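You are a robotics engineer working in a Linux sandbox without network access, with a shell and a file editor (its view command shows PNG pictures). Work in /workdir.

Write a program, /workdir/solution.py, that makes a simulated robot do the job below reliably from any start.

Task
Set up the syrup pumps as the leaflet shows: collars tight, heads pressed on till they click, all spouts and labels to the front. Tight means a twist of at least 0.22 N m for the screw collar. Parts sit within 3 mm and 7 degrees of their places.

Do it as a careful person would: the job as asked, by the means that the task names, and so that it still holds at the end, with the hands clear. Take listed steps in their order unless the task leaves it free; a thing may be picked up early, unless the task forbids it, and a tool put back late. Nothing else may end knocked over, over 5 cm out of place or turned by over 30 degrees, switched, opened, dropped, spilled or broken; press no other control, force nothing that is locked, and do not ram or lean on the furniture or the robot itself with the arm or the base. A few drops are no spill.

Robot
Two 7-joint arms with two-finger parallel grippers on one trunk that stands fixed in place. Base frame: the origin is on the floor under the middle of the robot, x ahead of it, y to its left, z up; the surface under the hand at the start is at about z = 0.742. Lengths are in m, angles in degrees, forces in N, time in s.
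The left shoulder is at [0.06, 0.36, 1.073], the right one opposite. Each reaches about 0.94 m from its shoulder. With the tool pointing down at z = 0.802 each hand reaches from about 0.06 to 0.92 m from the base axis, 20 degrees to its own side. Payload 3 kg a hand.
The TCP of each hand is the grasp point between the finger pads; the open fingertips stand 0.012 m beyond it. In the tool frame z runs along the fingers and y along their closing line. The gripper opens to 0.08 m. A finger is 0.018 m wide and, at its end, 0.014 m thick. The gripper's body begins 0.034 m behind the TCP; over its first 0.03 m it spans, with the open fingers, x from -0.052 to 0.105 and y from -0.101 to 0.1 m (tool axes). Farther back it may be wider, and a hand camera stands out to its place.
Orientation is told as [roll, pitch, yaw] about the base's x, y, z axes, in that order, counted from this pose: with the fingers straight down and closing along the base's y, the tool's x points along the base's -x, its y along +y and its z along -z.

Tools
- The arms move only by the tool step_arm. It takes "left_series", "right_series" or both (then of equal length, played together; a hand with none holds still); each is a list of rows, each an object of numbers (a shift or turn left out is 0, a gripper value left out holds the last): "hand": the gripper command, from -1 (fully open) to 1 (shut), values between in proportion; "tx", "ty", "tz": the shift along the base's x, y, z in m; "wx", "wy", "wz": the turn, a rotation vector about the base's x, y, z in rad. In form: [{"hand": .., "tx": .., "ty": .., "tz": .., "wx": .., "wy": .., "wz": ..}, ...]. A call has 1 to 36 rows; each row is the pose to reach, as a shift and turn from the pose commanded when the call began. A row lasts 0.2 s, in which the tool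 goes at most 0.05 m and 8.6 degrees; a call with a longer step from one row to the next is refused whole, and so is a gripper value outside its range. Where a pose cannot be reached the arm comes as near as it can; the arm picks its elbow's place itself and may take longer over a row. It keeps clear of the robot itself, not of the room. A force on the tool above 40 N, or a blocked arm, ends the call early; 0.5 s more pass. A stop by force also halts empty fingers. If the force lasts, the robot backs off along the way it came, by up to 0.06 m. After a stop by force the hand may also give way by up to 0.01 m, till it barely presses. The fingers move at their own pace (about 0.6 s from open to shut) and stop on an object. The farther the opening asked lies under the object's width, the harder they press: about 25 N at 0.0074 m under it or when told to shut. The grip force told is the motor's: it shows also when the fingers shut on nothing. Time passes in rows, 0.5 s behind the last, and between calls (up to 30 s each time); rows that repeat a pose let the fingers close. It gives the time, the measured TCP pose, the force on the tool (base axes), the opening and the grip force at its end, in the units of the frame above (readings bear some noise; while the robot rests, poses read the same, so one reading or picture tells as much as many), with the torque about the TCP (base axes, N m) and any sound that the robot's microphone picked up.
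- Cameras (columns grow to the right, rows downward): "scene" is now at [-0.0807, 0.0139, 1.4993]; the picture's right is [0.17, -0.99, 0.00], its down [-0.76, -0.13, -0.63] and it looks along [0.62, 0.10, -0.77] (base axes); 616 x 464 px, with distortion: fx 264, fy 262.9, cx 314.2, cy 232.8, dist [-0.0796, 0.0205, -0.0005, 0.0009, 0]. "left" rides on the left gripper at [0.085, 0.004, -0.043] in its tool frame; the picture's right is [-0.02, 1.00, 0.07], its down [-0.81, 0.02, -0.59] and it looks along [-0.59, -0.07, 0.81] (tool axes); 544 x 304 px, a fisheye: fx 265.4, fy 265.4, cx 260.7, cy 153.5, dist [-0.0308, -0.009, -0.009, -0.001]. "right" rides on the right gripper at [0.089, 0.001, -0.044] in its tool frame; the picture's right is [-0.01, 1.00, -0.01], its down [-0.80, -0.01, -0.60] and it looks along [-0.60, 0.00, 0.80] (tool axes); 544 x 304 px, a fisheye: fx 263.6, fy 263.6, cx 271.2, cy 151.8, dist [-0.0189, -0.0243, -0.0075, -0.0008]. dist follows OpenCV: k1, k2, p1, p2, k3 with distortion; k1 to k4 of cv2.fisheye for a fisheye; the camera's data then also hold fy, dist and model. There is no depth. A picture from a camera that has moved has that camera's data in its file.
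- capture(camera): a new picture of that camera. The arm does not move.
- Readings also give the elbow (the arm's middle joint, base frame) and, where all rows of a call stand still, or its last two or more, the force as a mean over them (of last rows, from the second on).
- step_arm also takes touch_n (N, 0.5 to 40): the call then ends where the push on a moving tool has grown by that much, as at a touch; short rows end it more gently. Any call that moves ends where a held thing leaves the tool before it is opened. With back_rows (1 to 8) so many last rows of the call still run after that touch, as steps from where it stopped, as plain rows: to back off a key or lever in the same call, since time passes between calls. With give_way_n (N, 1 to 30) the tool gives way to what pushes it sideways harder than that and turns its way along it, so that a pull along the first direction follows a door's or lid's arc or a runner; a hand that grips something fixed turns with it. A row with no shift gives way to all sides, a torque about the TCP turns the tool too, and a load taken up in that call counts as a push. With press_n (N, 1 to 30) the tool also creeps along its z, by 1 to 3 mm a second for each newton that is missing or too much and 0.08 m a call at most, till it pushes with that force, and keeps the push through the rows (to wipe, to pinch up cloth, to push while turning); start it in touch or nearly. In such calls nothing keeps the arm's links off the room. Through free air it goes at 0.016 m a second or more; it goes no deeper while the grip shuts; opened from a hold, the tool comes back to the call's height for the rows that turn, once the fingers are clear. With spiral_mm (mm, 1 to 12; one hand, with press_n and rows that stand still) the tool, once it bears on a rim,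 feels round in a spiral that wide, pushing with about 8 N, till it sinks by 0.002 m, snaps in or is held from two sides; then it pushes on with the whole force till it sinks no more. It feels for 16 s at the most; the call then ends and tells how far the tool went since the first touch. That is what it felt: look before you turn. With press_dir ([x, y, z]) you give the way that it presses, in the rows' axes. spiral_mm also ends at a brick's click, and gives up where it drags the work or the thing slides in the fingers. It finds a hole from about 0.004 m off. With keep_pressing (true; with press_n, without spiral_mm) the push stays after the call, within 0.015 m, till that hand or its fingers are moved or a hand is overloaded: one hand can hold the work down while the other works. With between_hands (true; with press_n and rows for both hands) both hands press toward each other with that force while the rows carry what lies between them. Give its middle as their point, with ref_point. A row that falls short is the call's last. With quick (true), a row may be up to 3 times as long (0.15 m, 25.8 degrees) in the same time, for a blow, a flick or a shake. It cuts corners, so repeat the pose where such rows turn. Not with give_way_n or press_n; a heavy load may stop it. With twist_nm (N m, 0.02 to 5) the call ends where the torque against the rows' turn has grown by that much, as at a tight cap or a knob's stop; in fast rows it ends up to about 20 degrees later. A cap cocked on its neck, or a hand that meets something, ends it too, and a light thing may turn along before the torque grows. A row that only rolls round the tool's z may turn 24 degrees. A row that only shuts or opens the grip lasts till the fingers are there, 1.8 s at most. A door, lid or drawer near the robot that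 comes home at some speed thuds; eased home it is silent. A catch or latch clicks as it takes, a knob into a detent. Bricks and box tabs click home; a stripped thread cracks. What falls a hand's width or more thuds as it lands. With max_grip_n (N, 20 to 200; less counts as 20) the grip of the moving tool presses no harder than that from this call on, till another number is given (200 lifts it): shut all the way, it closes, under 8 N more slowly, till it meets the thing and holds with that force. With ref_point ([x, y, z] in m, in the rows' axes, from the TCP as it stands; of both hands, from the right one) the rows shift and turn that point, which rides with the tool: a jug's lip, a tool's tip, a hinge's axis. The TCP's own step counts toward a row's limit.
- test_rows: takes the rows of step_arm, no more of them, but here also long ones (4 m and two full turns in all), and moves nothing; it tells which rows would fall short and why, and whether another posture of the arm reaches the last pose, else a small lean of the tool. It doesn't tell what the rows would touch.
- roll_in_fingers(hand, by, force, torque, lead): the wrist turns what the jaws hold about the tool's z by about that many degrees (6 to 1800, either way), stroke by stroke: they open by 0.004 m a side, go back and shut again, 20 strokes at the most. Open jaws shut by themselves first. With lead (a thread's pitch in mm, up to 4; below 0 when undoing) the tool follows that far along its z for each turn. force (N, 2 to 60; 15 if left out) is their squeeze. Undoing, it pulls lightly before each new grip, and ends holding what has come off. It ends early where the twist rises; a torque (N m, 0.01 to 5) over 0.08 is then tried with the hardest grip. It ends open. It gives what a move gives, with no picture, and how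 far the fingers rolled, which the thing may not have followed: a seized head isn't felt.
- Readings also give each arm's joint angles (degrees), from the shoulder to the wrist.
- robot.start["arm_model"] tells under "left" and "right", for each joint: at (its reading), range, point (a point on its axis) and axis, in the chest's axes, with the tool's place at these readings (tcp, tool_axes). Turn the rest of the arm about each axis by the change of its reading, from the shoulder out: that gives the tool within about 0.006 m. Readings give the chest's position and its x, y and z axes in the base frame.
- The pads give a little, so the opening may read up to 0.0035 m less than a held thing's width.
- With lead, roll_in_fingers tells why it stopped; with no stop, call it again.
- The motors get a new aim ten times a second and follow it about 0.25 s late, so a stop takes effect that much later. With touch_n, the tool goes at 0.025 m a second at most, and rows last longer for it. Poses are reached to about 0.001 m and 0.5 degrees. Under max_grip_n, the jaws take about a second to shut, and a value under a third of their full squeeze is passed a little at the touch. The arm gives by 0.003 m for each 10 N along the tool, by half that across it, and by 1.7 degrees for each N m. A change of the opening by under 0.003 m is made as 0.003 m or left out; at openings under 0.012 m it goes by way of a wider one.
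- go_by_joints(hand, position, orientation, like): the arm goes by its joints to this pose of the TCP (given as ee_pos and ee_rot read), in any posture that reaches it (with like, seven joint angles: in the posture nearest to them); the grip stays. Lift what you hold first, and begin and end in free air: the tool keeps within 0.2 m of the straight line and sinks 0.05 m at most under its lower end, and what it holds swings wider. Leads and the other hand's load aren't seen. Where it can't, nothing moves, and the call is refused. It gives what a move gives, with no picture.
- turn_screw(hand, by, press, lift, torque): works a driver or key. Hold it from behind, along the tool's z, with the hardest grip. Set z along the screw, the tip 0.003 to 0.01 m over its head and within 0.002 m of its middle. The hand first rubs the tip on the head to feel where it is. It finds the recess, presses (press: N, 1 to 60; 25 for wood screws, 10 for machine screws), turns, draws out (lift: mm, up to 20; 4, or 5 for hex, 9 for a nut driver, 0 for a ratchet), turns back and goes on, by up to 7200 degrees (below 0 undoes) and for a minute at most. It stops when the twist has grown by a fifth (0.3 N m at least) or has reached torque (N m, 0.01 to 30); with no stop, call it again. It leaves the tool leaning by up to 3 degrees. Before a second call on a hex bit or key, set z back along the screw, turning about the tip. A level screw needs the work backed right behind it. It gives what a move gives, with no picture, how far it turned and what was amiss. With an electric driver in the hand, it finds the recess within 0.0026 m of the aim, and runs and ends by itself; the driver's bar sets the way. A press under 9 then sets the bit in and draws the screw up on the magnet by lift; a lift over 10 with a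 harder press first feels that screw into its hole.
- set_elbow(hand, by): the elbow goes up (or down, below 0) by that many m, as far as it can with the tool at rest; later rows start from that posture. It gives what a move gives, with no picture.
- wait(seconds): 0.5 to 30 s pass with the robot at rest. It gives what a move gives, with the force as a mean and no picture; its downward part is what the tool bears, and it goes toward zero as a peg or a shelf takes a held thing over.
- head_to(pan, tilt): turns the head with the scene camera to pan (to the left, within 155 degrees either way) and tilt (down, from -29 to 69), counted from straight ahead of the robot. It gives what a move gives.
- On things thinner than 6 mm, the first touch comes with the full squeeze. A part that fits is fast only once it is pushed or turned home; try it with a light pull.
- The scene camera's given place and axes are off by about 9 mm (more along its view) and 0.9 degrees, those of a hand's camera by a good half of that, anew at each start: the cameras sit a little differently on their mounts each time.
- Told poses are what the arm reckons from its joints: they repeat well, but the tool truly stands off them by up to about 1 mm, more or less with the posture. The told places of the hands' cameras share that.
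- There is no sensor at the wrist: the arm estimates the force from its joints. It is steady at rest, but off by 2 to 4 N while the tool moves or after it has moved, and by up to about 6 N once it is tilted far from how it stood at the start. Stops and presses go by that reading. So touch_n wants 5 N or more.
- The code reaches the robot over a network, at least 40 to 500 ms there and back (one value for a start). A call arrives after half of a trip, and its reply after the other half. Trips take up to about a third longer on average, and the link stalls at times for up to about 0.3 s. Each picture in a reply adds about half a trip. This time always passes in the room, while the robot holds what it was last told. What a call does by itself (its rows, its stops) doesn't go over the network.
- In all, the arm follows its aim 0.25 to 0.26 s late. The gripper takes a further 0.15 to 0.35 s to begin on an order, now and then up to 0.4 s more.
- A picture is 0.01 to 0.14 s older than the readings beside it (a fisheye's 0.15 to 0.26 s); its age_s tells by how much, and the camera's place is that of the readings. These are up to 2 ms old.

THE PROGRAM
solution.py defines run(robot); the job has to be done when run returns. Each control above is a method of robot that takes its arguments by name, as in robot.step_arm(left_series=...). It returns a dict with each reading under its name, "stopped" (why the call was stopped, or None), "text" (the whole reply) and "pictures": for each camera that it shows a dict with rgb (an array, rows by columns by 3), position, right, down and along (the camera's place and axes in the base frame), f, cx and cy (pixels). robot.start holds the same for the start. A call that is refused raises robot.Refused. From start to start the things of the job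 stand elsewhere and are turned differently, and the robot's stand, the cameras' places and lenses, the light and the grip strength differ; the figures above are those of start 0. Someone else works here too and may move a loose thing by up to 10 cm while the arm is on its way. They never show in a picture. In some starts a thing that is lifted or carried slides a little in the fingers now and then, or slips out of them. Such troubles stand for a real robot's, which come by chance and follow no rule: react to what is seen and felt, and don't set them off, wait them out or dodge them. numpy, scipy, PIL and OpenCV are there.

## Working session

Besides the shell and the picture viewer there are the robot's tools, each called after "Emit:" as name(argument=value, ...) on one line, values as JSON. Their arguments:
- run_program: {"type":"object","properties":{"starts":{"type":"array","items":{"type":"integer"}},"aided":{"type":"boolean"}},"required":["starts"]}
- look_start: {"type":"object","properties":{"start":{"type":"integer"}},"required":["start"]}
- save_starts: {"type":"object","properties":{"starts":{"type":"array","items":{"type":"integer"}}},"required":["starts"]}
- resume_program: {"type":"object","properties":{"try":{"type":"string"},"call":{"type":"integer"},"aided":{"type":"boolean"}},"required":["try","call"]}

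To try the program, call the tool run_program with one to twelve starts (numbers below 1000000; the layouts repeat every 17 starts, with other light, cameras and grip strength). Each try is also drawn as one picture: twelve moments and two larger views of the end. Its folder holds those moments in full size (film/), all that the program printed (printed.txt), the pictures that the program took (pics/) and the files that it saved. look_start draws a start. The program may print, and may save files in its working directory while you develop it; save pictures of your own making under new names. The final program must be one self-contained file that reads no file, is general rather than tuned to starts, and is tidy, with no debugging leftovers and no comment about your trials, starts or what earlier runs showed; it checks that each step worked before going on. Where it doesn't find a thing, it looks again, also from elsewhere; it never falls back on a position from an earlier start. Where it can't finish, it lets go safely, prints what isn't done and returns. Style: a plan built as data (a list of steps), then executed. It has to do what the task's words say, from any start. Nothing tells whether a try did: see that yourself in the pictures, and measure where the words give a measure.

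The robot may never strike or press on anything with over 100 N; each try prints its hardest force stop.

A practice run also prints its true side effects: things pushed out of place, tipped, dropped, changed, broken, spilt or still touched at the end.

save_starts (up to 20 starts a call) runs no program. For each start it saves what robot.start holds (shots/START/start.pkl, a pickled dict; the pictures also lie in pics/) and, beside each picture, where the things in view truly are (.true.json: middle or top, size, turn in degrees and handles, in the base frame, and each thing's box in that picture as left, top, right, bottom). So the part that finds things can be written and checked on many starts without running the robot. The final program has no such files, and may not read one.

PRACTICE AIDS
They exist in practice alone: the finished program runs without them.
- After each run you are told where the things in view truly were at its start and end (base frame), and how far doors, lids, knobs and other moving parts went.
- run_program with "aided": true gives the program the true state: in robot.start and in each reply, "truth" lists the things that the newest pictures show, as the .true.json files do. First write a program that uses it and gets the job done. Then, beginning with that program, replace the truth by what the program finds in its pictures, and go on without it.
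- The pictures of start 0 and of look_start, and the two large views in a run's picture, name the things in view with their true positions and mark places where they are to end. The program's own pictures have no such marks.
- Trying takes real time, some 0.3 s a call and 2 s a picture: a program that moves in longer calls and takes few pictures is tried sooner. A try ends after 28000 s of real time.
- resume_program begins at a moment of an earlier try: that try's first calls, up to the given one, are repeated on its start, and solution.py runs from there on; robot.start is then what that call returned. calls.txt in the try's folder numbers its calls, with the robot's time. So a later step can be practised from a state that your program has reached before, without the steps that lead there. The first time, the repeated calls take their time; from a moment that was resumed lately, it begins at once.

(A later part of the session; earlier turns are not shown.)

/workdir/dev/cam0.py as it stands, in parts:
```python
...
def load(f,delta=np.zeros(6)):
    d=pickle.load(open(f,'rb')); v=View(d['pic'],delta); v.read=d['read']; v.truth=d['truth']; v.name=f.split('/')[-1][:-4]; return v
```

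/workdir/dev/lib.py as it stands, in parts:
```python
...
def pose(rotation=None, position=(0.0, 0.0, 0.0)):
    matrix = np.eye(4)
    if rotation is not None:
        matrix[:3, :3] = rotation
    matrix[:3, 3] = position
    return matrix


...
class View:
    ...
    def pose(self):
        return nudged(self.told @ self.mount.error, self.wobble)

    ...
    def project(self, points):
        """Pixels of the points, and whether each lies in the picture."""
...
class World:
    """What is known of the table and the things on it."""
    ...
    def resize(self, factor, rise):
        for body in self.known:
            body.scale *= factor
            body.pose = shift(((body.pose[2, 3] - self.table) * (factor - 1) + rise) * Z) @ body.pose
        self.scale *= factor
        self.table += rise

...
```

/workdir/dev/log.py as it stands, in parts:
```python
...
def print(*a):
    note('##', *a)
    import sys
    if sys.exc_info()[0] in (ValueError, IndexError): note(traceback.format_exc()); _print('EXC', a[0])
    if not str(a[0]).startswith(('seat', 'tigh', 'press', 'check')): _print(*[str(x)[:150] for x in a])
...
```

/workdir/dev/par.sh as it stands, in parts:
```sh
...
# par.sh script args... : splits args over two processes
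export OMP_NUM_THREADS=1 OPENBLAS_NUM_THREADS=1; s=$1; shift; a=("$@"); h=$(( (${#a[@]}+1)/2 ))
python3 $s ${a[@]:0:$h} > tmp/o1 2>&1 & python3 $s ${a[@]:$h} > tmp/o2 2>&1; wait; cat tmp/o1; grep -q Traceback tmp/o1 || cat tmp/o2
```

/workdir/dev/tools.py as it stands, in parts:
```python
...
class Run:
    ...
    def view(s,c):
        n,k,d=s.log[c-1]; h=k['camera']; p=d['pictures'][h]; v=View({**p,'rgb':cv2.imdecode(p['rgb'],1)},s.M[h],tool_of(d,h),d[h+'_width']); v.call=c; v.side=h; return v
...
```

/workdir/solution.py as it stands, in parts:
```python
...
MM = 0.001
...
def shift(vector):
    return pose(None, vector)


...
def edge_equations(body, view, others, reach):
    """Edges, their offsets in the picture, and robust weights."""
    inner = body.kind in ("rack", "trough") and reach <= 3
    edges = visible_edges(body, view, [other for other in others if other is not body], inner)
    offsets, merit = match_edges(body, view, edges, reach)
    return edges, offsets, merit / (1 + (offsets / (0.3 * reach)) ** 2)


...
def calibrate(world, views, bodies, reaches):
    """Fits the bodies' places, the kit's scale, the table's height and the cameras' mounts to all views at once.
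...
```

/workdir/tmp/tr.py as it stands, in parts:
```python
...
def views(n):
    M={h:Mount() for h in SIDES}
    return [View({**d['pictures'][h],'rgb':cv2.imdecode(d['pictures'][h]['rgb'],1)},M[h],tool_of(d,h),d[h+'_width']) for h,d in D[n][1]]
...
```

View /workdir/tmp/a.png

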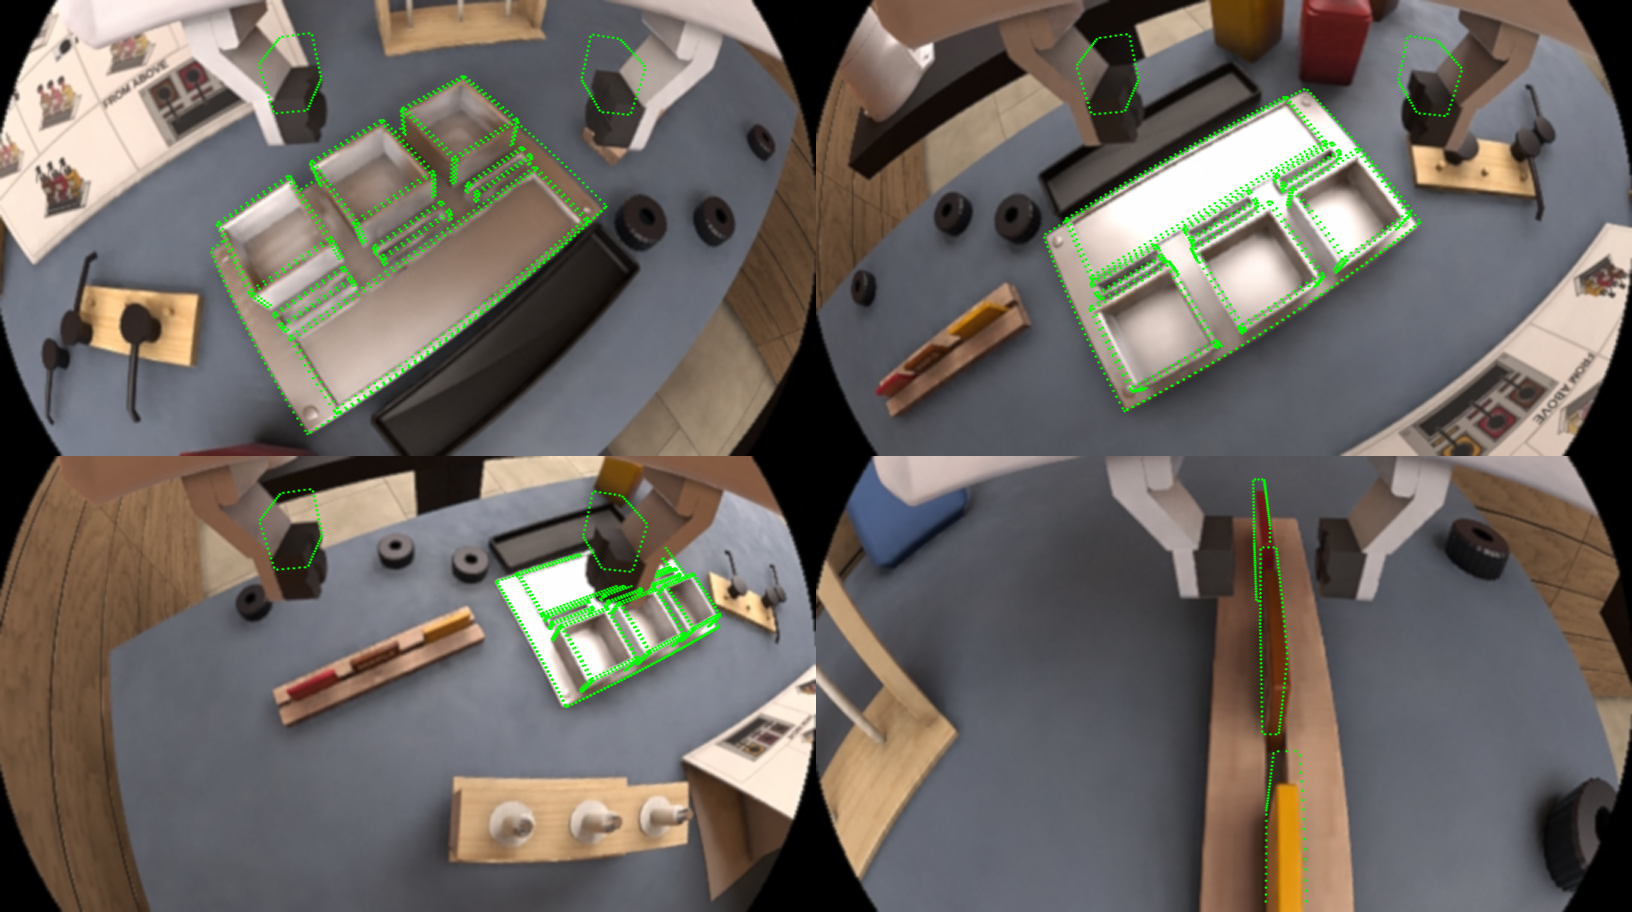

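```bash
cd /workdir && cat dev/e && ls runs/*/log.pkl | wc -l && du -sh runs/059_start206/log.pkl runs/057*/log.pkl && dev/e <<'E'
sub('30','''EDGE_TRUST, PAD_TRUST = 0.25, 0.08''','''def find_pads(world, views):
    """The error of one camera's mount that best fits the finger pads in its views, tried from many first guesses."""
    mount, results = views[0].mount, []
    for x, y in itertools.product(range(-15, 16, 5), repeat=2):
        mount.error = shift(np.array([x, y, 0]) * MM)
        calibrate(world, views, [], (10, 7, 5, 3, 2))
        weights = [edge_equations(view.pads, view, [], 5)[2] for view in views]
        results.append((np.concatenate(weights).mean(), mount.error))
    return max(results, key=lambda result: result[0])[1]


EDGE_TRUST, PAD_TRUST = 0.25, 0.08''')
E
cp tmp/solution_final_v1.py solution.py
cat > tmp/pads.py <<'E'
import sys; sys.path.insert(0,'/workdir/dev'); from tools import *
import re,os
names={}
for f in sorted(glob.glob('runs/*/log.pkl')):
    n=f.split('/')[1]
    if int(n[:3])>=36 and 'rack merit' in open(f[:-3]+'txt').read(400): names[n.split('_')[1]]=n
out={}
for n in names.values():
    d=pickle.load(open(f'runs/{n}/log.pkl','rb')); d['log']=d['log'][:45]; d['snaps']=d['snaps'][:1]; d['start'].pop('pictures',None)
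    os.makedirs(f'runs/s{n}x',exist_ok=True); pickle.dump(d,open(f'runs/s{n}x/log.pkl','wb'))
print(len(names))
E
time python3 tmp/pads.py; cat src/25_colour.py; grep -n -A14 'def pad_shape' src/*.py
```

```text
#!/bin/bash
# dev/e <<E ... E : run an edit script (sub, between) and rebuild with the logger
cd /workdir/dev; (echo "from ed import *"; cat) | python3 - && /workdir/dev/build.sh dev/log.py
147
9.8M	runs/059_start206/log.pkl
42M	runs/057_start162/log.pkl
83


def colour_logs(rgb):
    """Redness, yellowness and brightness; a camera's cast and the light only add to these."""
    logs = np.log(rgb + 6)
    return np.stack([logs[..., 0] - logs[..., 1], logs[..., 1] - logs[..., 2], logs.max(-1)], -1)


def rises(values, low, high):
    """0 at low, 1 at high."""
    return np.clip((values - low) / (high - low), 0, 1)


def learn_table_tint(views, height):
    """Notes on each mount how its camera shows the table top: as the most common hue in the work area."""
    area = np.stack(np.meshgrid(np.linspace(0.4, 0.8, 40), np.linspace(-0.4, 0.6, 100), [height]), -1).reshape(-1, 3)
    for mount in {view.mount for view in views}:
        samples = [view.sample(view.image, pixels[inside])
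                   for view in views if view.mount is mount for pixels, inside in [view.project(area)]]
        logs = colour_logs(np.vstack(samples))
        hues = logs * (1, 1, 0.1)
        mount.table_tint = logs[::10][KDTree(hues).query_ball_point(hues[::10], 0.07, return_length=True).argmax()]
        for reach in (0.07, 0.05):
            alike = np.linalg.norm((logs - mount.table_tint)[:, :2], axis=1) < reach
            mount.table_tint = np.median(logs[alike], axis=0)


def table_mask(logs):
    """The even stretches of a picture that have the table's colour somewhere; sheen and soft shadows belong to them."""
    smooth = cv2.GaussianBlur(logs * np.float32([2, 2, 1]), (0, 0), 1.0)
    slope = np.sqrt(sum(np.square(change).sum(-1) for change in np.gradient(smooth, axis=(0, 1))))
    tint = np.linalg.norm(smooth[..., :2], axis=-1) / 2
    stretches = ndimage.label(ndimage.binary_opening((slope < 0.028) & (tint < 0.2), np.ones((3, 3))))[0]
    typical = (tint < 0.05) & (logs[..., 2] > -0.6)
    share = np.bincount(stretches.ravel(), typical.ravel()) / np.bincount(stretches.ravel())
    return (share > 0.2)[stretches] & (stretches > 0)


def colour_maps(view):
    """For each material, how much every pixel looks like it (0 to 1). Colours count from the table's."""
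    logs = (colour_logs(view.image) - view.mount.table_tint).astype(np.float32)
    table = table_mask(logs)
    red, yellow, light = np.moveaxis(logs, -1, 0)
    if table.mean() > 0.03:
        light = light - np.percentile(light[table], 60).astype(np.float32)
    warm = red + yellow
    saturation = np.maximum(warm, red + 0.1) - 0.2
    chroma = np.exp(light) * (1 - np.exp(-saturation))
    tinted = rises(warm, 0.04, 0.13)
    vivid = rises(saturation - 0.5 * light, 0.45, 0.8) * rises(chroma, 0.15, 0.3)
    wood = (1 - vivid) * rises(saturation, 0.14, 0.3) * rises(light, -0.7, -0.3)
    maps = {"vivid": vivid, "wood": wood,
            "white": (1 - vivid) * rises(light + 0.55 * tinted, 0.15, 0.55) * rises(saturation, 0.45, 0.2),
            "metal": (1 - vivid) * rises(light + 0.55 * tinted, -0.25, 0.15) * rises(saturation, 0.6, 0.25),
            "dark": rises(chroma, 0.36, 0.2) * rises(light - tinted, -0.65, -1.3)}
    for name in ("wood", "white"):
        maps[name] = cv2.morphologyEx(maps[name], cv2.MORPH_OPEN, np.ones((3, 3)))
    return {"table": table.astype(np.float32), **{name: likeness * ~table for name, likeness in maps.items()}}
src/10_models.py:60:def pad_shape():
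src/10_models.py-61-    """The dark pads of the open fingers."""
src/10_models.py-62-    return Shape([box(8.8, (39.7 * side, 49.5 * side), (-5.8, 9.8)) for side in (-1, 1)], 1.5)
src/10_models.py-63-
src/10_models.py-64-
src/10_models.py-65-@lru_cache(None)
src/10_models.py-66-def gripper_shape(opening_mm):
src/10_models.py-67-    """The room that the fingers, palm, camera and wrist take in the tool frame, also on their way in."""
src/10_models.py-68-    half = opening_mm / 2
src/10_models.py-69-    pad = box(9, (half, half + 15), (-36, FINGERTIP))
src/10_models.py-70-    shank = np.vstack([box(9, (half, half + 15), (-6, -5)), box(10.5, (half, half + 28), (-36, -22))])
src/10_models.py-71-    palm = np.vstack([box(15, 100, (-PALM - 1, -PALM)), box(31, 102, (-110, -42))])
src/10_models.py-72-    return Shape([piece * (1, side, 1) for piece in (pad, shank) for side in (-1, 1)]
src/10_models.py-73-                 + [palm, box((-53, 0), 22, (-110, -42)), box((0, 109), 30, (-110, -38)),
src/10_models.py-74-                    lathe((92, -135), (92, -103), sides=12), lathe((70, -270), (70, -130), sides=8)], 14.0)
real	0m8.740s
user	0m6.576s
sys	0m2.232s
```

```bash
cd /workdir && cat src/55_planning.py
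```

```text
# ---------------------------------------------------------------------------------------------- grasp planning

def directions(axis, first, angles):
    return [apply(turn(axis, angle), first) for angle in angles]


# Where each kind can be held: the point between the pads (mm), the closing directions, the width (mm), how far
# the point lies beyond the TCP (mm), a cost, and how far above its seat the part is let go in this grip (mm;
# inf: the grip is no good for seating it).
GRIPS = {
    "trough": [((x, 0, 14), [X], 3, 6.5, 2, 0) for x in (-24.4, 24.4)]
    + [((0, y, 13), [X], 51.8, 7.5, 0, 0) for y in (-BAY_PITCH / 2, BAY_PITCH / 2)]
    + [((x, 0, 9.5), [Z], 19, 3, 2, np.inf) for x in (-24.4, 24.4)],
    "plate": [((0, 0, 24), [Y], 51.6, 5, 0, 0), ((0, 0, 33), [X], 5.2, 7.5, 2, 6.5)]
    + [((0, 0, z), [Y], 51.6, depth, 1, 0) for z in (10, 18.6) for depth in (10.7, 13)]
    + [((0, y, 8), [X], 5.2, 5, 2, np.inf) for y in (-19, 19)],
    "bottle": [((0, 0, 119.5), [X, Y], 56, -30, 0, 0), ((0, 0, 112), directions(Z, Y, (0, 45, 90, 135)), 32.2, 5, 2, 0)]
    + [((s * 16 * axis[1], s * 16 * axis[0], 82), [axis], 56, 4, 1, 0) for axis in (X, Y) for s in (-1, 1)],
    "stem": [((0, 0, 132), directions(Z, Y, range(0, 180, 30)), 14.6, 2, 0, 0)],
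    "collar": [((0, 0, z), directions(Z, Y, range(0, 180, 30)), 43.6, 7, 0, 0) for z in (16, 4.6)],
    "head": [((0, 0, 23.3), [Y], 33, 2, 0, 0), ((0, 0, 23.3), directions(Z, Y, (-35, 35)), 33, 2, 1, 0)]
    + [((0, 0, 13.3), [Z], 26.7, depth, 1, np.inf) for depth in (9, 12)]
    + [((0, 0, 4), directions(Z, Y, (0, 60, 90, 120)), 22.8, 6, 2, np.inf)]
    + [((x, 0, 20.2 + x / 22), [Y], 7.4, 4, 2, np.inf) for x in (-40, -55)],
}
LEAST_GAP, LEAST_ROOM, AWKWARD = 3.5 * MM, 1.2 * MM, 6.0


@dataclass(eq=False)
class Grip:
    """A way to hold a part. tool is the TCP's pose in the part's frame; in a rough grip the part may turn."""
    tool: np.ndarray
    width: float
    cost: float = 0.0
    drop: float = 0.0
    rough: bool = False


@dataclass
class Leg:
    """One arm takes the part in this grip and brings it to this pose."""
    arm: Arm
    grip: Grip
    place: np.ndarray


def clearance(tool, opening, cloud):
    """How near the gripper comes to the cloud, up to 20 mm."""
    local = apply(inverse(tool), cloud)
    local = local[(local[:, 2] < 0.032) & (np.abs(local[:, :2]).max(1) < 0.135)]
    return gripper_shape(round(opening / MM)).distance(local).min(initial=0.02)


def gripper_cloud(tools, opening=FULL_OPENING):
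    """Points all over the gripper, for one pose or for each of many."""
    tools = np.asarray(tools)
    return gripper_shape(round(opening / MM)).cloud @ tools[..., :3, :3].swapaxes(-1, -2) + tools[..., None, :3, 3]


def room_between(giving, getting):
    """How near two grippers, open or shut, come to each other when they hold the same part in these grips."""
    giver = np.vstack([gripper_cloud(giving.tool, giving.width),
                       gripper_cloud(giving.tool @ shift(-6 * MM * Z), giving.width + 3 * LEAST_GAP)])
    return min(clearance(getting.tool, getting.width + wider, giver) for wider in (0, 4 * LEAST_GAP))


def cheapest(costs, count):
    """The indices of the lowest finite costs."""
    order = np.argsort(costs, axis=None)[:min(count, np.isfinite(costs).sum())]
    return zip(*np.unravel_index(order, costs.shape))


@lru_cache(None)
def grips_of(kind, scale):
    """Each listed way to hold the part, from every direction in which the gripper gets there."""
    cloud, grips = scale * shape_of(kind).cloud, []
    for point, axes, width, depth, cost, drop in GRIPS[kind]:
        for axis, side, tilt in itertools.product(axes, (0, 180), range(0, 360, 15)):
            tool = (shift(np.array(point) * MM * scale) @ swing(Y, axis) @ turn(Z, side) @ turn(Y, tilt) @ DOWN
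                    @ shift(-depth * MM * Z))
            grip = Grip(tool, width * MM * scale, cost, drop * MM)
            if clearance(tool, grip.width + 2 * LEAST_GAP, cloud) > 2 * MM:
                grips.append(grip)
    return grips


def rough_grip(part, x, y, z, yaw, lean, roll):
    """The grip with the fingertips' lower edge at this point (mm, from the part's middle), if it would hold."""
    tool = (shift(part.middle + np.array([x, y, z]) * MM) @ turn(Z, yaw) @ turn(X, roll) @ turn(Y, lean)
            @ shift(np.array([np.clip(-lean, -9, 9), 0, FINGERTIP]) * MM) @ DOWN)
    tool = inverse(part.pose) @ tool
    skin = apply(inverse(tool), part.scale * part.shape.skin)
    between = np.abs(skin - 3 * MM * Z)[:, ::2].max(1) < 9 * MM
    if not between.any():
        return None
    across, facing = skin[between, 1], part.shape.skin_normals[between] @ tool[:3, 1]
    low, high = across.min(), across.max()
    square = min(facing[across > high - 3 * MM].max(), -facing[across < low + 3 * MM].min())
    tool, opening = tool @ shift((low + high) / 2 * Y), high - low + 2 * LEAST_GAP
    if square < 0.8 or opening > FULL_OPENING or clearance(tool, opening, part.scale * part.shape.cloud) < 1 * MM:
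        return None
    bite = FINGERTIP * MM - skin[between, 2].min()
    cost = 15 * (1 - square) + 50 * abs(skin[:, 0].mean()) + 2 * rises(bite, 6 * MM, 2 * MM)
    return Grip(tool, high - low, cost, rough=True)


class Planner:
    """Chooses the arm and the grip for bringing a part somewhere, with a change of grip on the way if need be."""

    def __init__(self, world, arms):
        self.world, self.arms = world, arms
        self.troubled = []

    @contextmanager
    def trying(self, tool):
        """Notes the tool's pose as one to avoid if the work there runs into trouble."""
        self.troubled.append(tool)
        yield
        self.troubled.pop()

    def troubles_at(self, tools, within=0.015):
        """How often the work has run into trouble near each of the poses."""
        offsets = [inverse(tool) @ tools for tool in self.troubled]
        return sum((np.linalg.norm(offset[..., :3, 3], axis=-1) < within) & (offset.trace(0, -2, -1) > 3.85)
                   for offset in offsets)

    def costs(self, part, places, grips, aloft=False):
        """How awkward it is for each arm to hold the part at each place in each grip (inf: impossible)."""
        table, cloud, distances = self.world.table, self.world.cloud([part]), self.world.distance_field([part])
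        tools = (np.array(places)[:, None] @ np.array([grip.tool for grip in grips])).reshape(-1, 4, 4)
        openings = np.tile([grip.width + 2 * LEAST_GAP for grip in grips], len(places))
        lowest = [part.at(place).corners[:, 2].min() for place in places]
        lifts = np.repeat(np.maximum(table + 0.195 - np.array(lowest), 0.02), len(grips))
        _, firsts, copies = np.unique(np.column_stack([tools.reshape(-1, 16), openings]).round(4) + 0.0, axis=0,
                                      return_index=True, return_inverse=True)
        tools, openings, lifts = tools[firsts], openings[firsts], lifts[firsts]
        costs = np.full((len(self.arms), len(tools)), np.inf)
        for cost, arm in zip(costs, self.arms):
            inward = -arm.outward * tools[:, 1, 2]
            tried = np.flatnonzero((tools[:, 2, 2] < 0.1) & (inward > (0.45 if aloft else -0.8)))
            lifted = tools[tried] + lifts[tried, None, None] * (shift(Z) - pose())
            spare = np.min([arm.spare(tools[tried], distances), arm.spare(tools[tried] @ shift(-0.06 * Z)),
                            arm.spare(lifted)], axis=0)
            cost[tried] = np.where(spare > 4, 1.5 * rises(spare, 30, 4), np.inf)
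        for i in np.flatnonzero(np.isfinite(costs).any(0)):
            above_table = gripper_cloud(tools[i], openings[i])[:, 2].min() > table + 0.5 * MM
            room = clearance(tools[i], openings[i], cloud) if above_table else 0.0
            lean = 0.0 if aloft else angle_between(tools[i, :3, 2], -Z)
            costs[:, i] += 2 * rises(room, 10 * MM, 0) ** 2 + lean / 12 if room > LEAST_ROOM else np.inf
        costs += 4 * ~self.world.off_the_walls(tools) + 2 * self.troubles_at(tools)
        return costs[:, copies.ravel()].reshape(len(self.arms), len(places), len(grips))

    def seating_costs(self, part, goals, grips):
        """As costs, for the poses at which the part is let go."""
        costs = np.full((len(self.arms), len(goals), len(grips)), np.inf)
        for drop in {grip.drop for grip in grips} - {np.inf}:
            same = [i for i, grip in enumerate(grips) if grip.drop == drop]
            costs[..., same] = self.costs(part, [shift(drop * Z) @ goal for goal in goals], [grips[i] for i in same])
        return costs

    def direct(self, part, grips, costs, places):
        """The cheapest single leg, if there is one; a long way for the joints adds to the cost."""
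        legs = []
        for arm, place, grip in cheapest(costs, 60):
            leg = Leg(self.arms[arm], grips[grip], places[place])
            first, last = leg.arm.kinematics.solve([part.pose @ leg.grip.tool, leg.place @ leg.grip.tool])[0]
            legs.append((costs[arm, place, grip] + np.abs(last - first).max() / 8, leg))
        return [min(legs, key=lambda entry: entry[0])[1]] if legs else []

    def meeting(self, part, giver, grips):
        """The handiest pose in the air for passing the part from the one grip to the other, with its cost."""
        facing = swing(grips[1].tool[:3, 2] - grips[0].tool[:3, 2], self.arms[giver].outward * Y)
        stops = [shift((0.5, 0, self.world.table + 0.36)) @ turn(Z, yaw) @ turn(Y, roll) @ facing
                 @ shift(-part.scale * part.shape.middle) for yaw in (-15, 0, 15) for roll in range(0, 360, 15)]
        costs = self.costs(part, stops, grips, aloft=True)
        totals = costs[giver, :, 0] + costs[1 - giver, :, 1]
        return stops[totals.argmin()], totals.min()

    def handed_over(self, part, grips, taking, leaving, places):
        """The cheapest two legs with a handover in the air between them, if there are any."""
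        costs, options = taking[:, 0, :, None] + leaving.min(1)[::-1, None], []
        for pair in np.argwhere(np.isfinite(costs).any(0)):
            room = room_between(*(grips[i] for i in pair))
            costs[:, pair[0], pair[1]] += -300 * room if room > 4 * MM else np.inf
        for giver, first, second in cheapest(costs, 40):
            stop, cost = self.meeting(part, giver, [grips[first], grips[second]])
            options.append((costs[giver, first, second] + cost, Leg(self.arms[giver], grips[first], stop),
                            Leg(self.arms[1 - giver], grips[second], places[leaving[1 - giver, :, second].argmin()])))
        cost, *legs = min(options, key=lambda option: option[0], default=[np.inf])
        return legs if cost < np.inf else []

    def pulled_clear(self, part, rests):
        """A leg to one of the rests in any grip that gets at the part. Random grips are varied toward more room."""
        cloud, distances = self.world.cloud([part]), self.world.distance_field([part])
        picker = np.random.default_rng(len(self.troubled))
        points = (picker.choice(part.to_base(part.shape.cloud), 3000) - part.middle) / MM
        trials, found = np.hstack([points, picker.uniform(-1, 1, (3000, 3)) * (180, 50, 15)]), []
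        for _ in range(7):
            fresh = [(trial, grip) for trial in trials for grip in [rough_grip(part, *trial)] if grip]
            tools = np.array([part.pose @ grip.tool for _, grip in fresh]).reshape(-1, 4, 4)
            for i in np.flatnonzero(np.max([arm.spare(tools, distances) for arm in self.arms], 0) > 8):
                opening = fresh[i][1].width + 2 * LEAST_GAP
                room = min(clearance(tools[i], opening, cloud), 2.5 * MM,
                           gripper_cloud(tools[i], opening)[:, 2].min() - self.world.table + 1.5 * MM)
                found.append((fresh[i][1].cost - 2 * room / MM, *fresh[i]))
            found.sort(key=lambda entry: entry[0])
            best = list({(entry[1][3] // 30, entry[1][4] // 30): entry for entry in reversed(found)}.values())
            best = sorted(best, key=lambda entry: entry[0])[:12]
            if not best:
                return []
            trials = np.repeat([trial for _, trial, _ in best], 80, axis=0)
            trials += picker.normal(size=trials.shape) * picker.uniform(size=(len(trials), 1)) * (6, 6, 2, 12, 8, 4)
        grips = [grip for _, _, grip in best]
        taking = self.costs(part, [part.pose], grips) + [grip.cost for grip in grips]
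        return self.direct(part, grips, taking + self.costs(part, shift(15 * MM * Z) @ rests, grips), rests)

    def legs(self, part, goals):
        """The legs to one of the goals, or else to a place on the table where the part can be taken anew.

        Also returns whether they end at a goal."""
        grips = grips_of(part.kind, part.scale)
        own = np.array([grip.cost for grip in grips])
        taking = self.costs(part, [part.pose], grips) + own
        seating = self.seating_costs(part, goals, grips)
        if (taking + seating).min() < AWKWARD:
            return self.direct(part, grips, taking + seating, goals), True
        if np.isinf(seating).all():
            raise Impasse(f"the fingers can't get at the {part.kind}'s seat")
        useful = np.flatnonzero(np.isfinite(np.minimum(taking, seating)).any((0, 1)))
        grips, own, taking, seating = [grips[i] for i in useful], own[useful], taking[..., useful], seating[..., useful]
        rests = self.world.free_places(part)
        resting = self.costs(part, rests, grips)
        onward = (2 * (resting + own) + seating.min(1, keepdims=True)).min((0, 2), keepdims=True)
        if (taking + resting + onward).min() < (2 * taking + seating).min() - 2:
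            return self.direct(part, grips, taking + resting + onward, rests), False
        legs = (self.direct(part, grips, taking + seating, goals)
                or self.handed_over(part, grips, taking, seating + own, goals))
        if legs:
            return legs, True
        legs = (self.handed_over(part, grips, taking, resting + own + onward, rests)
                or self.direct(part, grips, taking + resting, rests) or self.pulled_clear(part, rests))
        if not legs:
            part.lost = True
            raise Impasse(f"the fingers can't get at the {part.kind}")
        return legs, False

    def opening_for(self, part, tool, width):
        """The opening that leaves the fingers most room, both toward the part and toward other things."""
        cloud = self.world.cloud(but=[part])
        openings = [min(width + 2 * gap, FULL_OPENING) for gap in (LEAST_GAP, 5 * MM, 7 * MM, 9 * MM)]
        return max(openings, key=lambda opening: min((opening - width) / 2, clearance(tool, opening, cloud)))
```

```bash
cd /workdir && cat > tmp/pads2.py <<'E'
import os; os.environ['OMP_NUM_THREADS']=os.environ['OPENBLAS_NUM_THREADS']='1'
import sys; sys.path.insert(0,'/workdir/dev'); from tools import *
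cv2.setNumThreads(1)
for f in sorted(glob.glob('runs/s*x'))[::-1][int(sys.argv[1])::2]:
    r=Run(f[5:]); V=[r.view(c) for c in r.caps[:4]]; W=World(); line=f[6:-1]; t=time.time()
    for h,m in r.M.items():
        vs=[v for v in V if v.side==h]; v=vs[0]; P=v.pads.corners; p0=v.project(P)[0]
        m0=np.concatenate([edge_equations(u.pads,u,[],5)[2] for u in vs]).mean()
        m.error=pose(); pz=v.project(P)[0]
        m.error=find_pads(W,vs); p1=v.project(P)[0]; m1=np.concatenate([edge_equations(u.pads,u,[],5)[2] for u in vs]).mean()
        line+=' | raw %4.1f diff %4.1f merit %.2f %.2f'%(np.linalg.norm(pz-p1,axis=1).mean(),np.linalg.norm(p0-p1,axis=1).mean(),m0,m1)
    print(line,'%.0fs'%(time.time()-t),flush=True)
E
(python3 tmp/pads2.py 0 > tmp/p0.txt 2>&1 &) ; (python3 tmp/pads2.py 1 > tmp/p1.txt 2>&1 &); ls runs/058_start202/film runs/058_start211/film; ls runs/058_start202/pics | head -5; cat runs/058_start202/pics/$(ls runs/058_start202/pics | grep json | tail -1) | head -c 900; python3 - <<'E'
import glob,json,numpy as np,cv2
rows=[]
for n,p in (('202',(0.672,-0.209,0.74)),('211',(0.631,-0.036,0.747))):
    c=[]
    for f in sorted(glob.glob(f'runs/058_start{n}/pics/*.json')):
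        if 'true' in f: continue
        d=json.load(open(f)); s=np.array(p)-d['position']; dist=np.linalg.norm(s)
        if s@d['along']/dist>0.995: c.append((f.split('/')[-1][:-5],round(dist,2)))
    print(n,c)
E
```

```text
runs/058_start202/film:
00_0s.png
01_81s.png
02_206s.png
03_335s.png
04_536s.png
05_829s.png
06_1178s.png
07_1533s.png
08_1903s.png
09_2385s.png
10_2991s.png
11_3498s.png

runs/058_start211/film:
00_0s.png
01_76s.png
02_165s.png
03_260s.png
04_440s.png
05_677s.png
06_957s.png
07_1330s.png
08_1647s.png
09_2044s.png
10_2398s.png
11_2897s.png
000_left.json
000_left.png
000_right.json
000_right.png
000_scene.json
{"position": [0.6151, 0.1512, 0.9814], "right": [0.8438, 0.5335, -0.0592], "down": [0.4534, -0.6496, 0.6104], "along": [0.2871, -0.5418, -0.7899], "f": 250.7, "cx": 288.3, "cy": 145.5, "fy": 250.7, "dist": [0.0131, -0.0242, -0.0055, 0.0005], "model": "fisheye", "age_s": 0.203}202 [('1194_right', np.float64(0.42)), ('1439_right', np.float64(0.31)), ('1441_right', np.float64(0.31)), ('1443_right', np.float64(0.31)), ('1445_right', np.float64(0.31)), ('1447_right', np.float64(0.31)), ('1449_right', np.float64(0.24)), ('1451_right', np.float64(0.27)), ('1453_right', np.float64(0.27)), ('1455_right', np.float64(0.25)), ('1457_right', np.float64(0.24)), ('1459_right', np.float64(0.24)), ('1461_right', np.float64(0.24)), ('1463_right', np.float64(0.25)), ('1465_right', np.float64(0.25)), ('1469_right', np.float64(0.25)), ('1471_right', np.float64(0.24)), ('1473_right', np.float64(0.27)), ('1475_right', np.float64(0.24)), ('1477_right', np.float64(0.25)), ('1479_right', np.float64(0.25)), ('216_right', np.float64(0.25)), ('220_right', np.float64(0.27)), ('222_right', np.float64(0.25)), ('225_right', np.float64(0.24)), ('229_right', np.float64(0.25)),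 ('233_right', np.float64(0.27)), ('235_right', np.float64(0.24)), ('239_right', np.float64(0.25)), ('243_right', np.float64(0.25)), ('247_right', np.float64(0.31)), ('249_right', np.float64(0.31)), ('252_right', np.float64(0.31)), ('254_right', np.float64(0.31)), ('256_right', np.float64(0.31)), ('258_right', np.float64(0.24)), ('262_right', np.float64(0.24)), ('267_right', np.float64(0.26)), ('269_right', np.float64(0.26)), ('273_right', np.float64(0.24)), ('278_right', np.float64(0.24)), ('282_right', np.float64(0.24)), ('286_right', np.float64(0.24)), ('290_right', np.float64(0.24)), ('296_right', np.float64(0.31)), ('298_right', np.float64(0.31)), ('300_right', np.float64(0.31)), ('302_right', np.float64(0.31)), ('304_right', np.float64(0.31)), ('308_right', np.float64(0.24)), ('312_right', np.float64(0.26)), ('316_right', np.float64(0.24)), ('318_right', np.float64(0.24)), ('322_right', np.float64(0.24)), ('327_right', np.float64(0.26)), ('331_right', np.float64(0.24)), ('335_right', np.float64(0.24)), ('339_right', np.float64(0.24)), ('345_right', np.float64(0.31)), ('347_right', np.float64(0.31)), ('349_right', np.float64(0.31)), ('351_right', np.float64(0.31)), ('353_right', np.float64(0.31)), ('356_right', np.float64(0.24)), ('361_right', np.float64(0.27)), ('363_right', np.float64(0.24)), ('367_right', np.float64(0.24)), ('370_right', np.float64(0.26)), ('373_right', np.float64(0.24)), ('375_right', np.float64(0.27)), ('378_right', np.float64(0.27)), ('381_right', np.float64(0.24))]
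211 [('000_scene', np.float64(1.04)), ('076_right', np.float64(0.22)), ('128_right', np.float64(0.24)), ('130_right', np.float64(0.24)), ('132_right', np.float64(0.24)), ('134_right', np.float64(0.24)), ('1355_right', np.float64(0.3)), ('1358_right', np.float64(0.3)), ('1361_right', np.float64(0.3)), ('1364_right', np.float64(0.3)), ('1366_right', np.float64(0.3)), ('1368_right', np.float64(0.29)), ('1370_right', np.float64(0.29)), ('1372_right', np.float64(0.31)), ('1374_right', np.float64(0.29)), ('1376_right', np.float64(0.29)), ('1379_right', np.float64(0.27)), ('137_right', np.float64(0.26)), ('1384_left', np.float64(0.27)), ('1387_left', np.float64(0.29)), ('1389_left', np.float64(0.29)), ('1393_left', np.float64(0.29)), ('1395_left', np.float64(0.29)), ('1399_left', np.float64(0.24)), ('139_right', np.float64(0.23)), ('1401_left', np.float64(0.27)), ('1404_left', np.float64(0.29)), ('1406_left', np.float64(0.29)), ('141_right', np.float64(0.24)), ('143_right', np.float64(0.24)), ('145_right', np.float64(0.24)), ('150_right', np.float64(0.3)), ('152_right', np.float64(0.3)), ('154_right', np.float64(0.3)), ('156_right', np.float64(0.3)), ('158_right', np.float64(0.3)), ('161_right', np.float64(0.24)), ('163_right', np.float64(0.27)), ('165_right', np.float64(0.23)), ('167_right', np.float64(0.23)), ('170_right', np.float64(0.24)), ('175_left', np.float64(0.24)), ('177_left', np.float64(0.24)), ('179_left', np.float64(0.25)), ('181_left', np.float64(0.24)), ('404_right', np.float64(0.3)), ('406_right', np.float64(0.3)), ('408_right', np.float64(0.3)), ('410_right', np.float64(0.3)), ('416_left', np.float64(0.3)), ('418_left', np.float64(0.24)), ('420_left', np.float64(0.24)), ('422_left', np.float64(0.24)), ('425_left', np.float64(0.24)), ('427_left', np.float64(0.24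)), ('429_left', np.float64(0.24)), ('431_left', np.float64(0.24)), ('433_left', np.float64(0.24)), ('435_left', np.float64(0.24)), ('439_left', np.float64(0.3)), ('441_left', np.float64(0.3)), ('443_left', np.float64(0.3)), ('445_left', np.float64(0.3)), ('448_left', np.float64(0.3)), ('450_left', np.float64(0.24)), ('452_left', np.float64(0.24)), ('454_left', np.float64(0.24)), ('456_left', np.float64(0.25)), ('458_left', np.float64(0.24)), ('460_left', np.float64(0.24)), ('462_left', np.float64(0.24)), ('464_left', np.float64(0.24)), ('466_left', np.float64(0.24)), ('577_right', np.float64(0.37)), ('608_right', np.float64(0.36)), ('620_right', np.float64(0.31)), ('648_right', np.float64(0.36))]
```

```bash
cd /workdir && cat > tmp/mc.py <<'E'
import sys,cv2,numpy as np
ims=[]
for a in sys.argv[1:]:
    n,l=a.split(':')
    for k in l.split(','):
        import glob
        im=cv2.imread(glob.glob(f'runs/{n}/pics/{k}_*.png')[0])[::-1,::-1]
        im=cv2.resize(im[62:242,170:370],None,fx=2,fy=2,interpolation=cv2.INTER_CUBIC); cv2.putText(im,k,(4,16),0,.6,(0,255,0),2); ims.append(im)
while len(ims)%4: ims.append(ims[0]*0)
cv2.imwrite('tmp/a.png',np.vstack([np.hstack(ims[i:i+4]) for i in range(0,len(ims),4)]))
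E
python3 tmp/mc.py 058_start202:216,220,222,225 058_start211:128,130,132,175; cat tmp/p0.txt tmp/p1.txt
```

```text
059_start206 | raw  8.7 diff  0.5 merit 0.68 0.71 | raw 30.3 diff 23.5 merit 0.15 0.72 1s
050_start161 | raw 16.0 diff  0.6 merit 0.73 0.74 | raw 17.8 diff  0.4 merit 0.65 0.65 1s
050_start159 | raw  7.6 diff  1.2 merit 0.65 0.68 | raw 12.5 diff 10.6 merit 0.70 0.42 1s
050_start157 | raw  6.5 diff  0.8 merit 0.58 0.65 | raw  2.3 diff  0.3 merit 0.70 0.71 1s
050_start155 | raw  8.9 diff  0.7 merit 0.64 0.67 | raw 22.8 diff  0.4 merit 0.70 0.70 2s
050_start153 | raw  8.1 diff  0.3 merit 0.69 0.70 | raw  3.5 diff  0.6 merit 0.70 0.71 1s
050_start151 | raw  7.7 diff  0.3 merit 0.73 0.74 | raw  8.8 diff  0.3 merit 0.74 0.74 1s
047_start137 | raw  4.8 diff  0.3 merit 0.74 0.74 | raw  8.8 diff  0.4 merit 0.74 0.74 1s
047_start135 | raw 12.2 diff  0.3 merit 0.68 0.69 | raw 16.9 diff  0.8 merit 0.70 0.74 1s
047_start133 | raw  7.7 diff  0.2 merit 0.74 0.74 | raw 12.5 diff  0.7 merit 0.64 0.65 1s
047_start131 | raw  5.6 diff  0.7 merit 0.70 0.72 | raw  5.7 diff  1.2 merit 0.62 0.71 1s
047_start129 | raw 14.3 diff  0.8 merit 0.74 0.74 | raw 17.4 diff 11.1 merit 0.58 0.42 1s
047_start127 | raw  6.1 diff  0.7 merit 0.69 0.72 | raw 20.5 diff  0.7 merit 0.62 0.64 1s
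046_start125 | raw  7.8 diff  0.7 merit 0.74 0.75 | raw  6.6 diff  0.8 merit 0.65 0.67 1s
046_start123 | raw  8.1 diff  1.0 merit 0.52 0.55 | raw 15.7 diff  0.4 merit 0.72 0.74 1s
046_start121 | raw 15.0 diff  0.4 merit 0.73 0.74 | raw 11.1 diff  0.6 merit 0.72 0.73 1s
046_start119 | raw 10.2 diff  0.6 merit 0.71 0.72 | raw  9.4 diff  0.7 merit 0.68 0.70 1s
046_start117 | raw  9.7 diff  0.6 merit 0.70 0.72 | raw  6.7 diff  0.5 merit 0.72 0.74 1s
046_start115 | raw  8.4 diff  1.1 merit 0.61 0.66 | raw  3.6 diff  0.7 merit 0.64 0.67 1s
043_start113 | raw  7.8 diff  0.7 merit 0.71 0.71 | raw 14.2 diff  1.0 merit 0.68 0.75 1s
043_start111 | raw 20.6 diff 13.9 merit 0.60 0.45 | raw 22.1 diff  4.4 merit 0.71 0.38 1s
043_start109 | raw  0.6 diff  0.6 merit 0.64 0.66 | raw 13.2 diff  0.4 merit 0.76 0.76 2s
043_start107 | raw  6.1 diff  1.3 merit 0.62 0.70 | raw 13.3 diff  0.5 merit 0.70 0.72 2s
043_start105 | raw 14.5 diff  0.5 merit 0.75 0.77 | raw 13.5 diff  0.6 merit 0.73 0.70 2s
043_start103 | raw  9.6 diff  0.3 merit 0.78 0.78 | raw 14.2 diff  3.4 merit 0.65 0.45 1s
041_start99 | raw  6.6 diff  0.3 merit 0.70 0.70 | raw 14.1 diff  0.1 merit 0.72 0.73 1s
041_start97 | raw  7.1 diff  0.4 merit 0.73 0.74 | raw  9.4 diff  9.1 merit 0.72 0.34 2s
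057_start162 | raw  6.9 diff  0.3 merit 0.75 0.74 | raw  3.4 diff  0.6 merit 0.72 0.75 1s
050_start160 | raw  6.7 diff  0.5 merit 0.71 0.72 | raw  9.9 diff  0.7 merit 0.73 0.74 1s
050_start158 | raw 17.9 diff  0.6 merit 0.69 0.68 | raw  6.3 diff  0.4 merit 0.74 0.73 1s
050_start156 | raw 10.1 diff  0.8 merit 0.63 0.66 | raw 17.3 diff  0.6 merit 0.68 0.69 2s
050_start154 | raw 24.8 diff  0.6 merit 0.71 0.73 | raw 23.8 diff  0.6 merit 0.71 0.70 1s
050_start152 | raw  6.7 diff  1.6 merit 0.56 0.63 | raw 14.1 diff  0.3 merit 0.74 0.74 1s
049_start150 | raw 15.6 diff  0.6 merit 0.74 0.75 | raw 16.7 diff  1.0 merit 0.72 0.67 1s
047_start136 | raw 12.0 diff  0.7 merit 0.71 0.73 | raw 15.2 diff  0.5 merit 0.72 0.74 1s
047_start134 | raw  6.2 diff  0.6 merit 0.74 0.75 | raw 20.1 diff  0.8 merit 0.63 0.68 1s
047_start132 | raw 17.0 diff  0.5 merit 0.73 0.71 | raw 10.4 diff  0.4 merit 0.72 0.74 1s
047_start130 | raw  9.2 diff  0.5 merit 0.69 0.70 | raw 13.3 diff  0.5 merit 0.76 0.76 1s
047_start128 | raw 10.5 diff  0.4 merit 0.71 0.72 | raw 17.6 diff  0.3 merit 0.71 0.71 1s
047_start126 | raw 14.4 diff 12.3 merit 0.55 0.37 | raw 15.6 diff  0.2 merit 0.73 0.74 1s
046_start124 | raw  5.2 diff  0.4 merit 0.70 0.72 | raw 11.5 diff  0.3 merit 0.72 0.72 1s
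046_start122 | raw  2.4 diff  0.7 merit 0.71 0.74 | raw  5.0 diff  0.7 merit 0.70 0.74 1s
046_start120 | raw 26.6 diff 10.1 merit 0.31 0.38 | raw 12.6 diff  0.4 merit 0.64 0.65 1s
046_start118 | raw  7.0 diff  0.6 merit 0.65 0.70 | raw  5.8 diff  0.9 merit 0.61 0.65 1s
046_start116 | raw  7.7 diff  1.2 merit 0.62 0.66 | raw 23.9 diff 11.7 merit 0.67 0.44 1s
046_start114 | raw 15.1 diff  1.4 merit 0.61 0.69 | raw 12.7 diff  2.7 merit 0.66 0.54 1s
043_start112 | raw 18.4 diff  0.8 merit 0.69 0.72 | raw  9.3 diff  0.8 merit 0.65 0.69 1s
043_start110 | raw  4.5 diff  0.5 merit 0.71 0.72 | raw  3.4 diff  0.3 merit 0.75 0.75 1s
043_start108 | raw 13.7 diff  5.3 merit 0.71 0.38 | raw 22.6 diff  1.2 merit 0.63 0.71 2s
043_start106 | raw  6.4 diff  0.6 merit 0.73 0.74 | raw  8.0 diff  0.9 merit 0.65 0.69 1s
043_start104 | raw 20.1 diff  0.8 merit 0.69 0.72 | raw 13.7 diff  0.6 merit 0.76 0.77 1s
043_start102 | raw  8.9 diff 11.2 merit 0.64 0.43 | raw  3.3 diff  0.8 merit 0.65 0.66 1s
041_start98 | raw 10.3 diff  0.5 merit 0.73 0.74 | raw 14.0 diff  0.5 merit 0.68 0.68 1s
```

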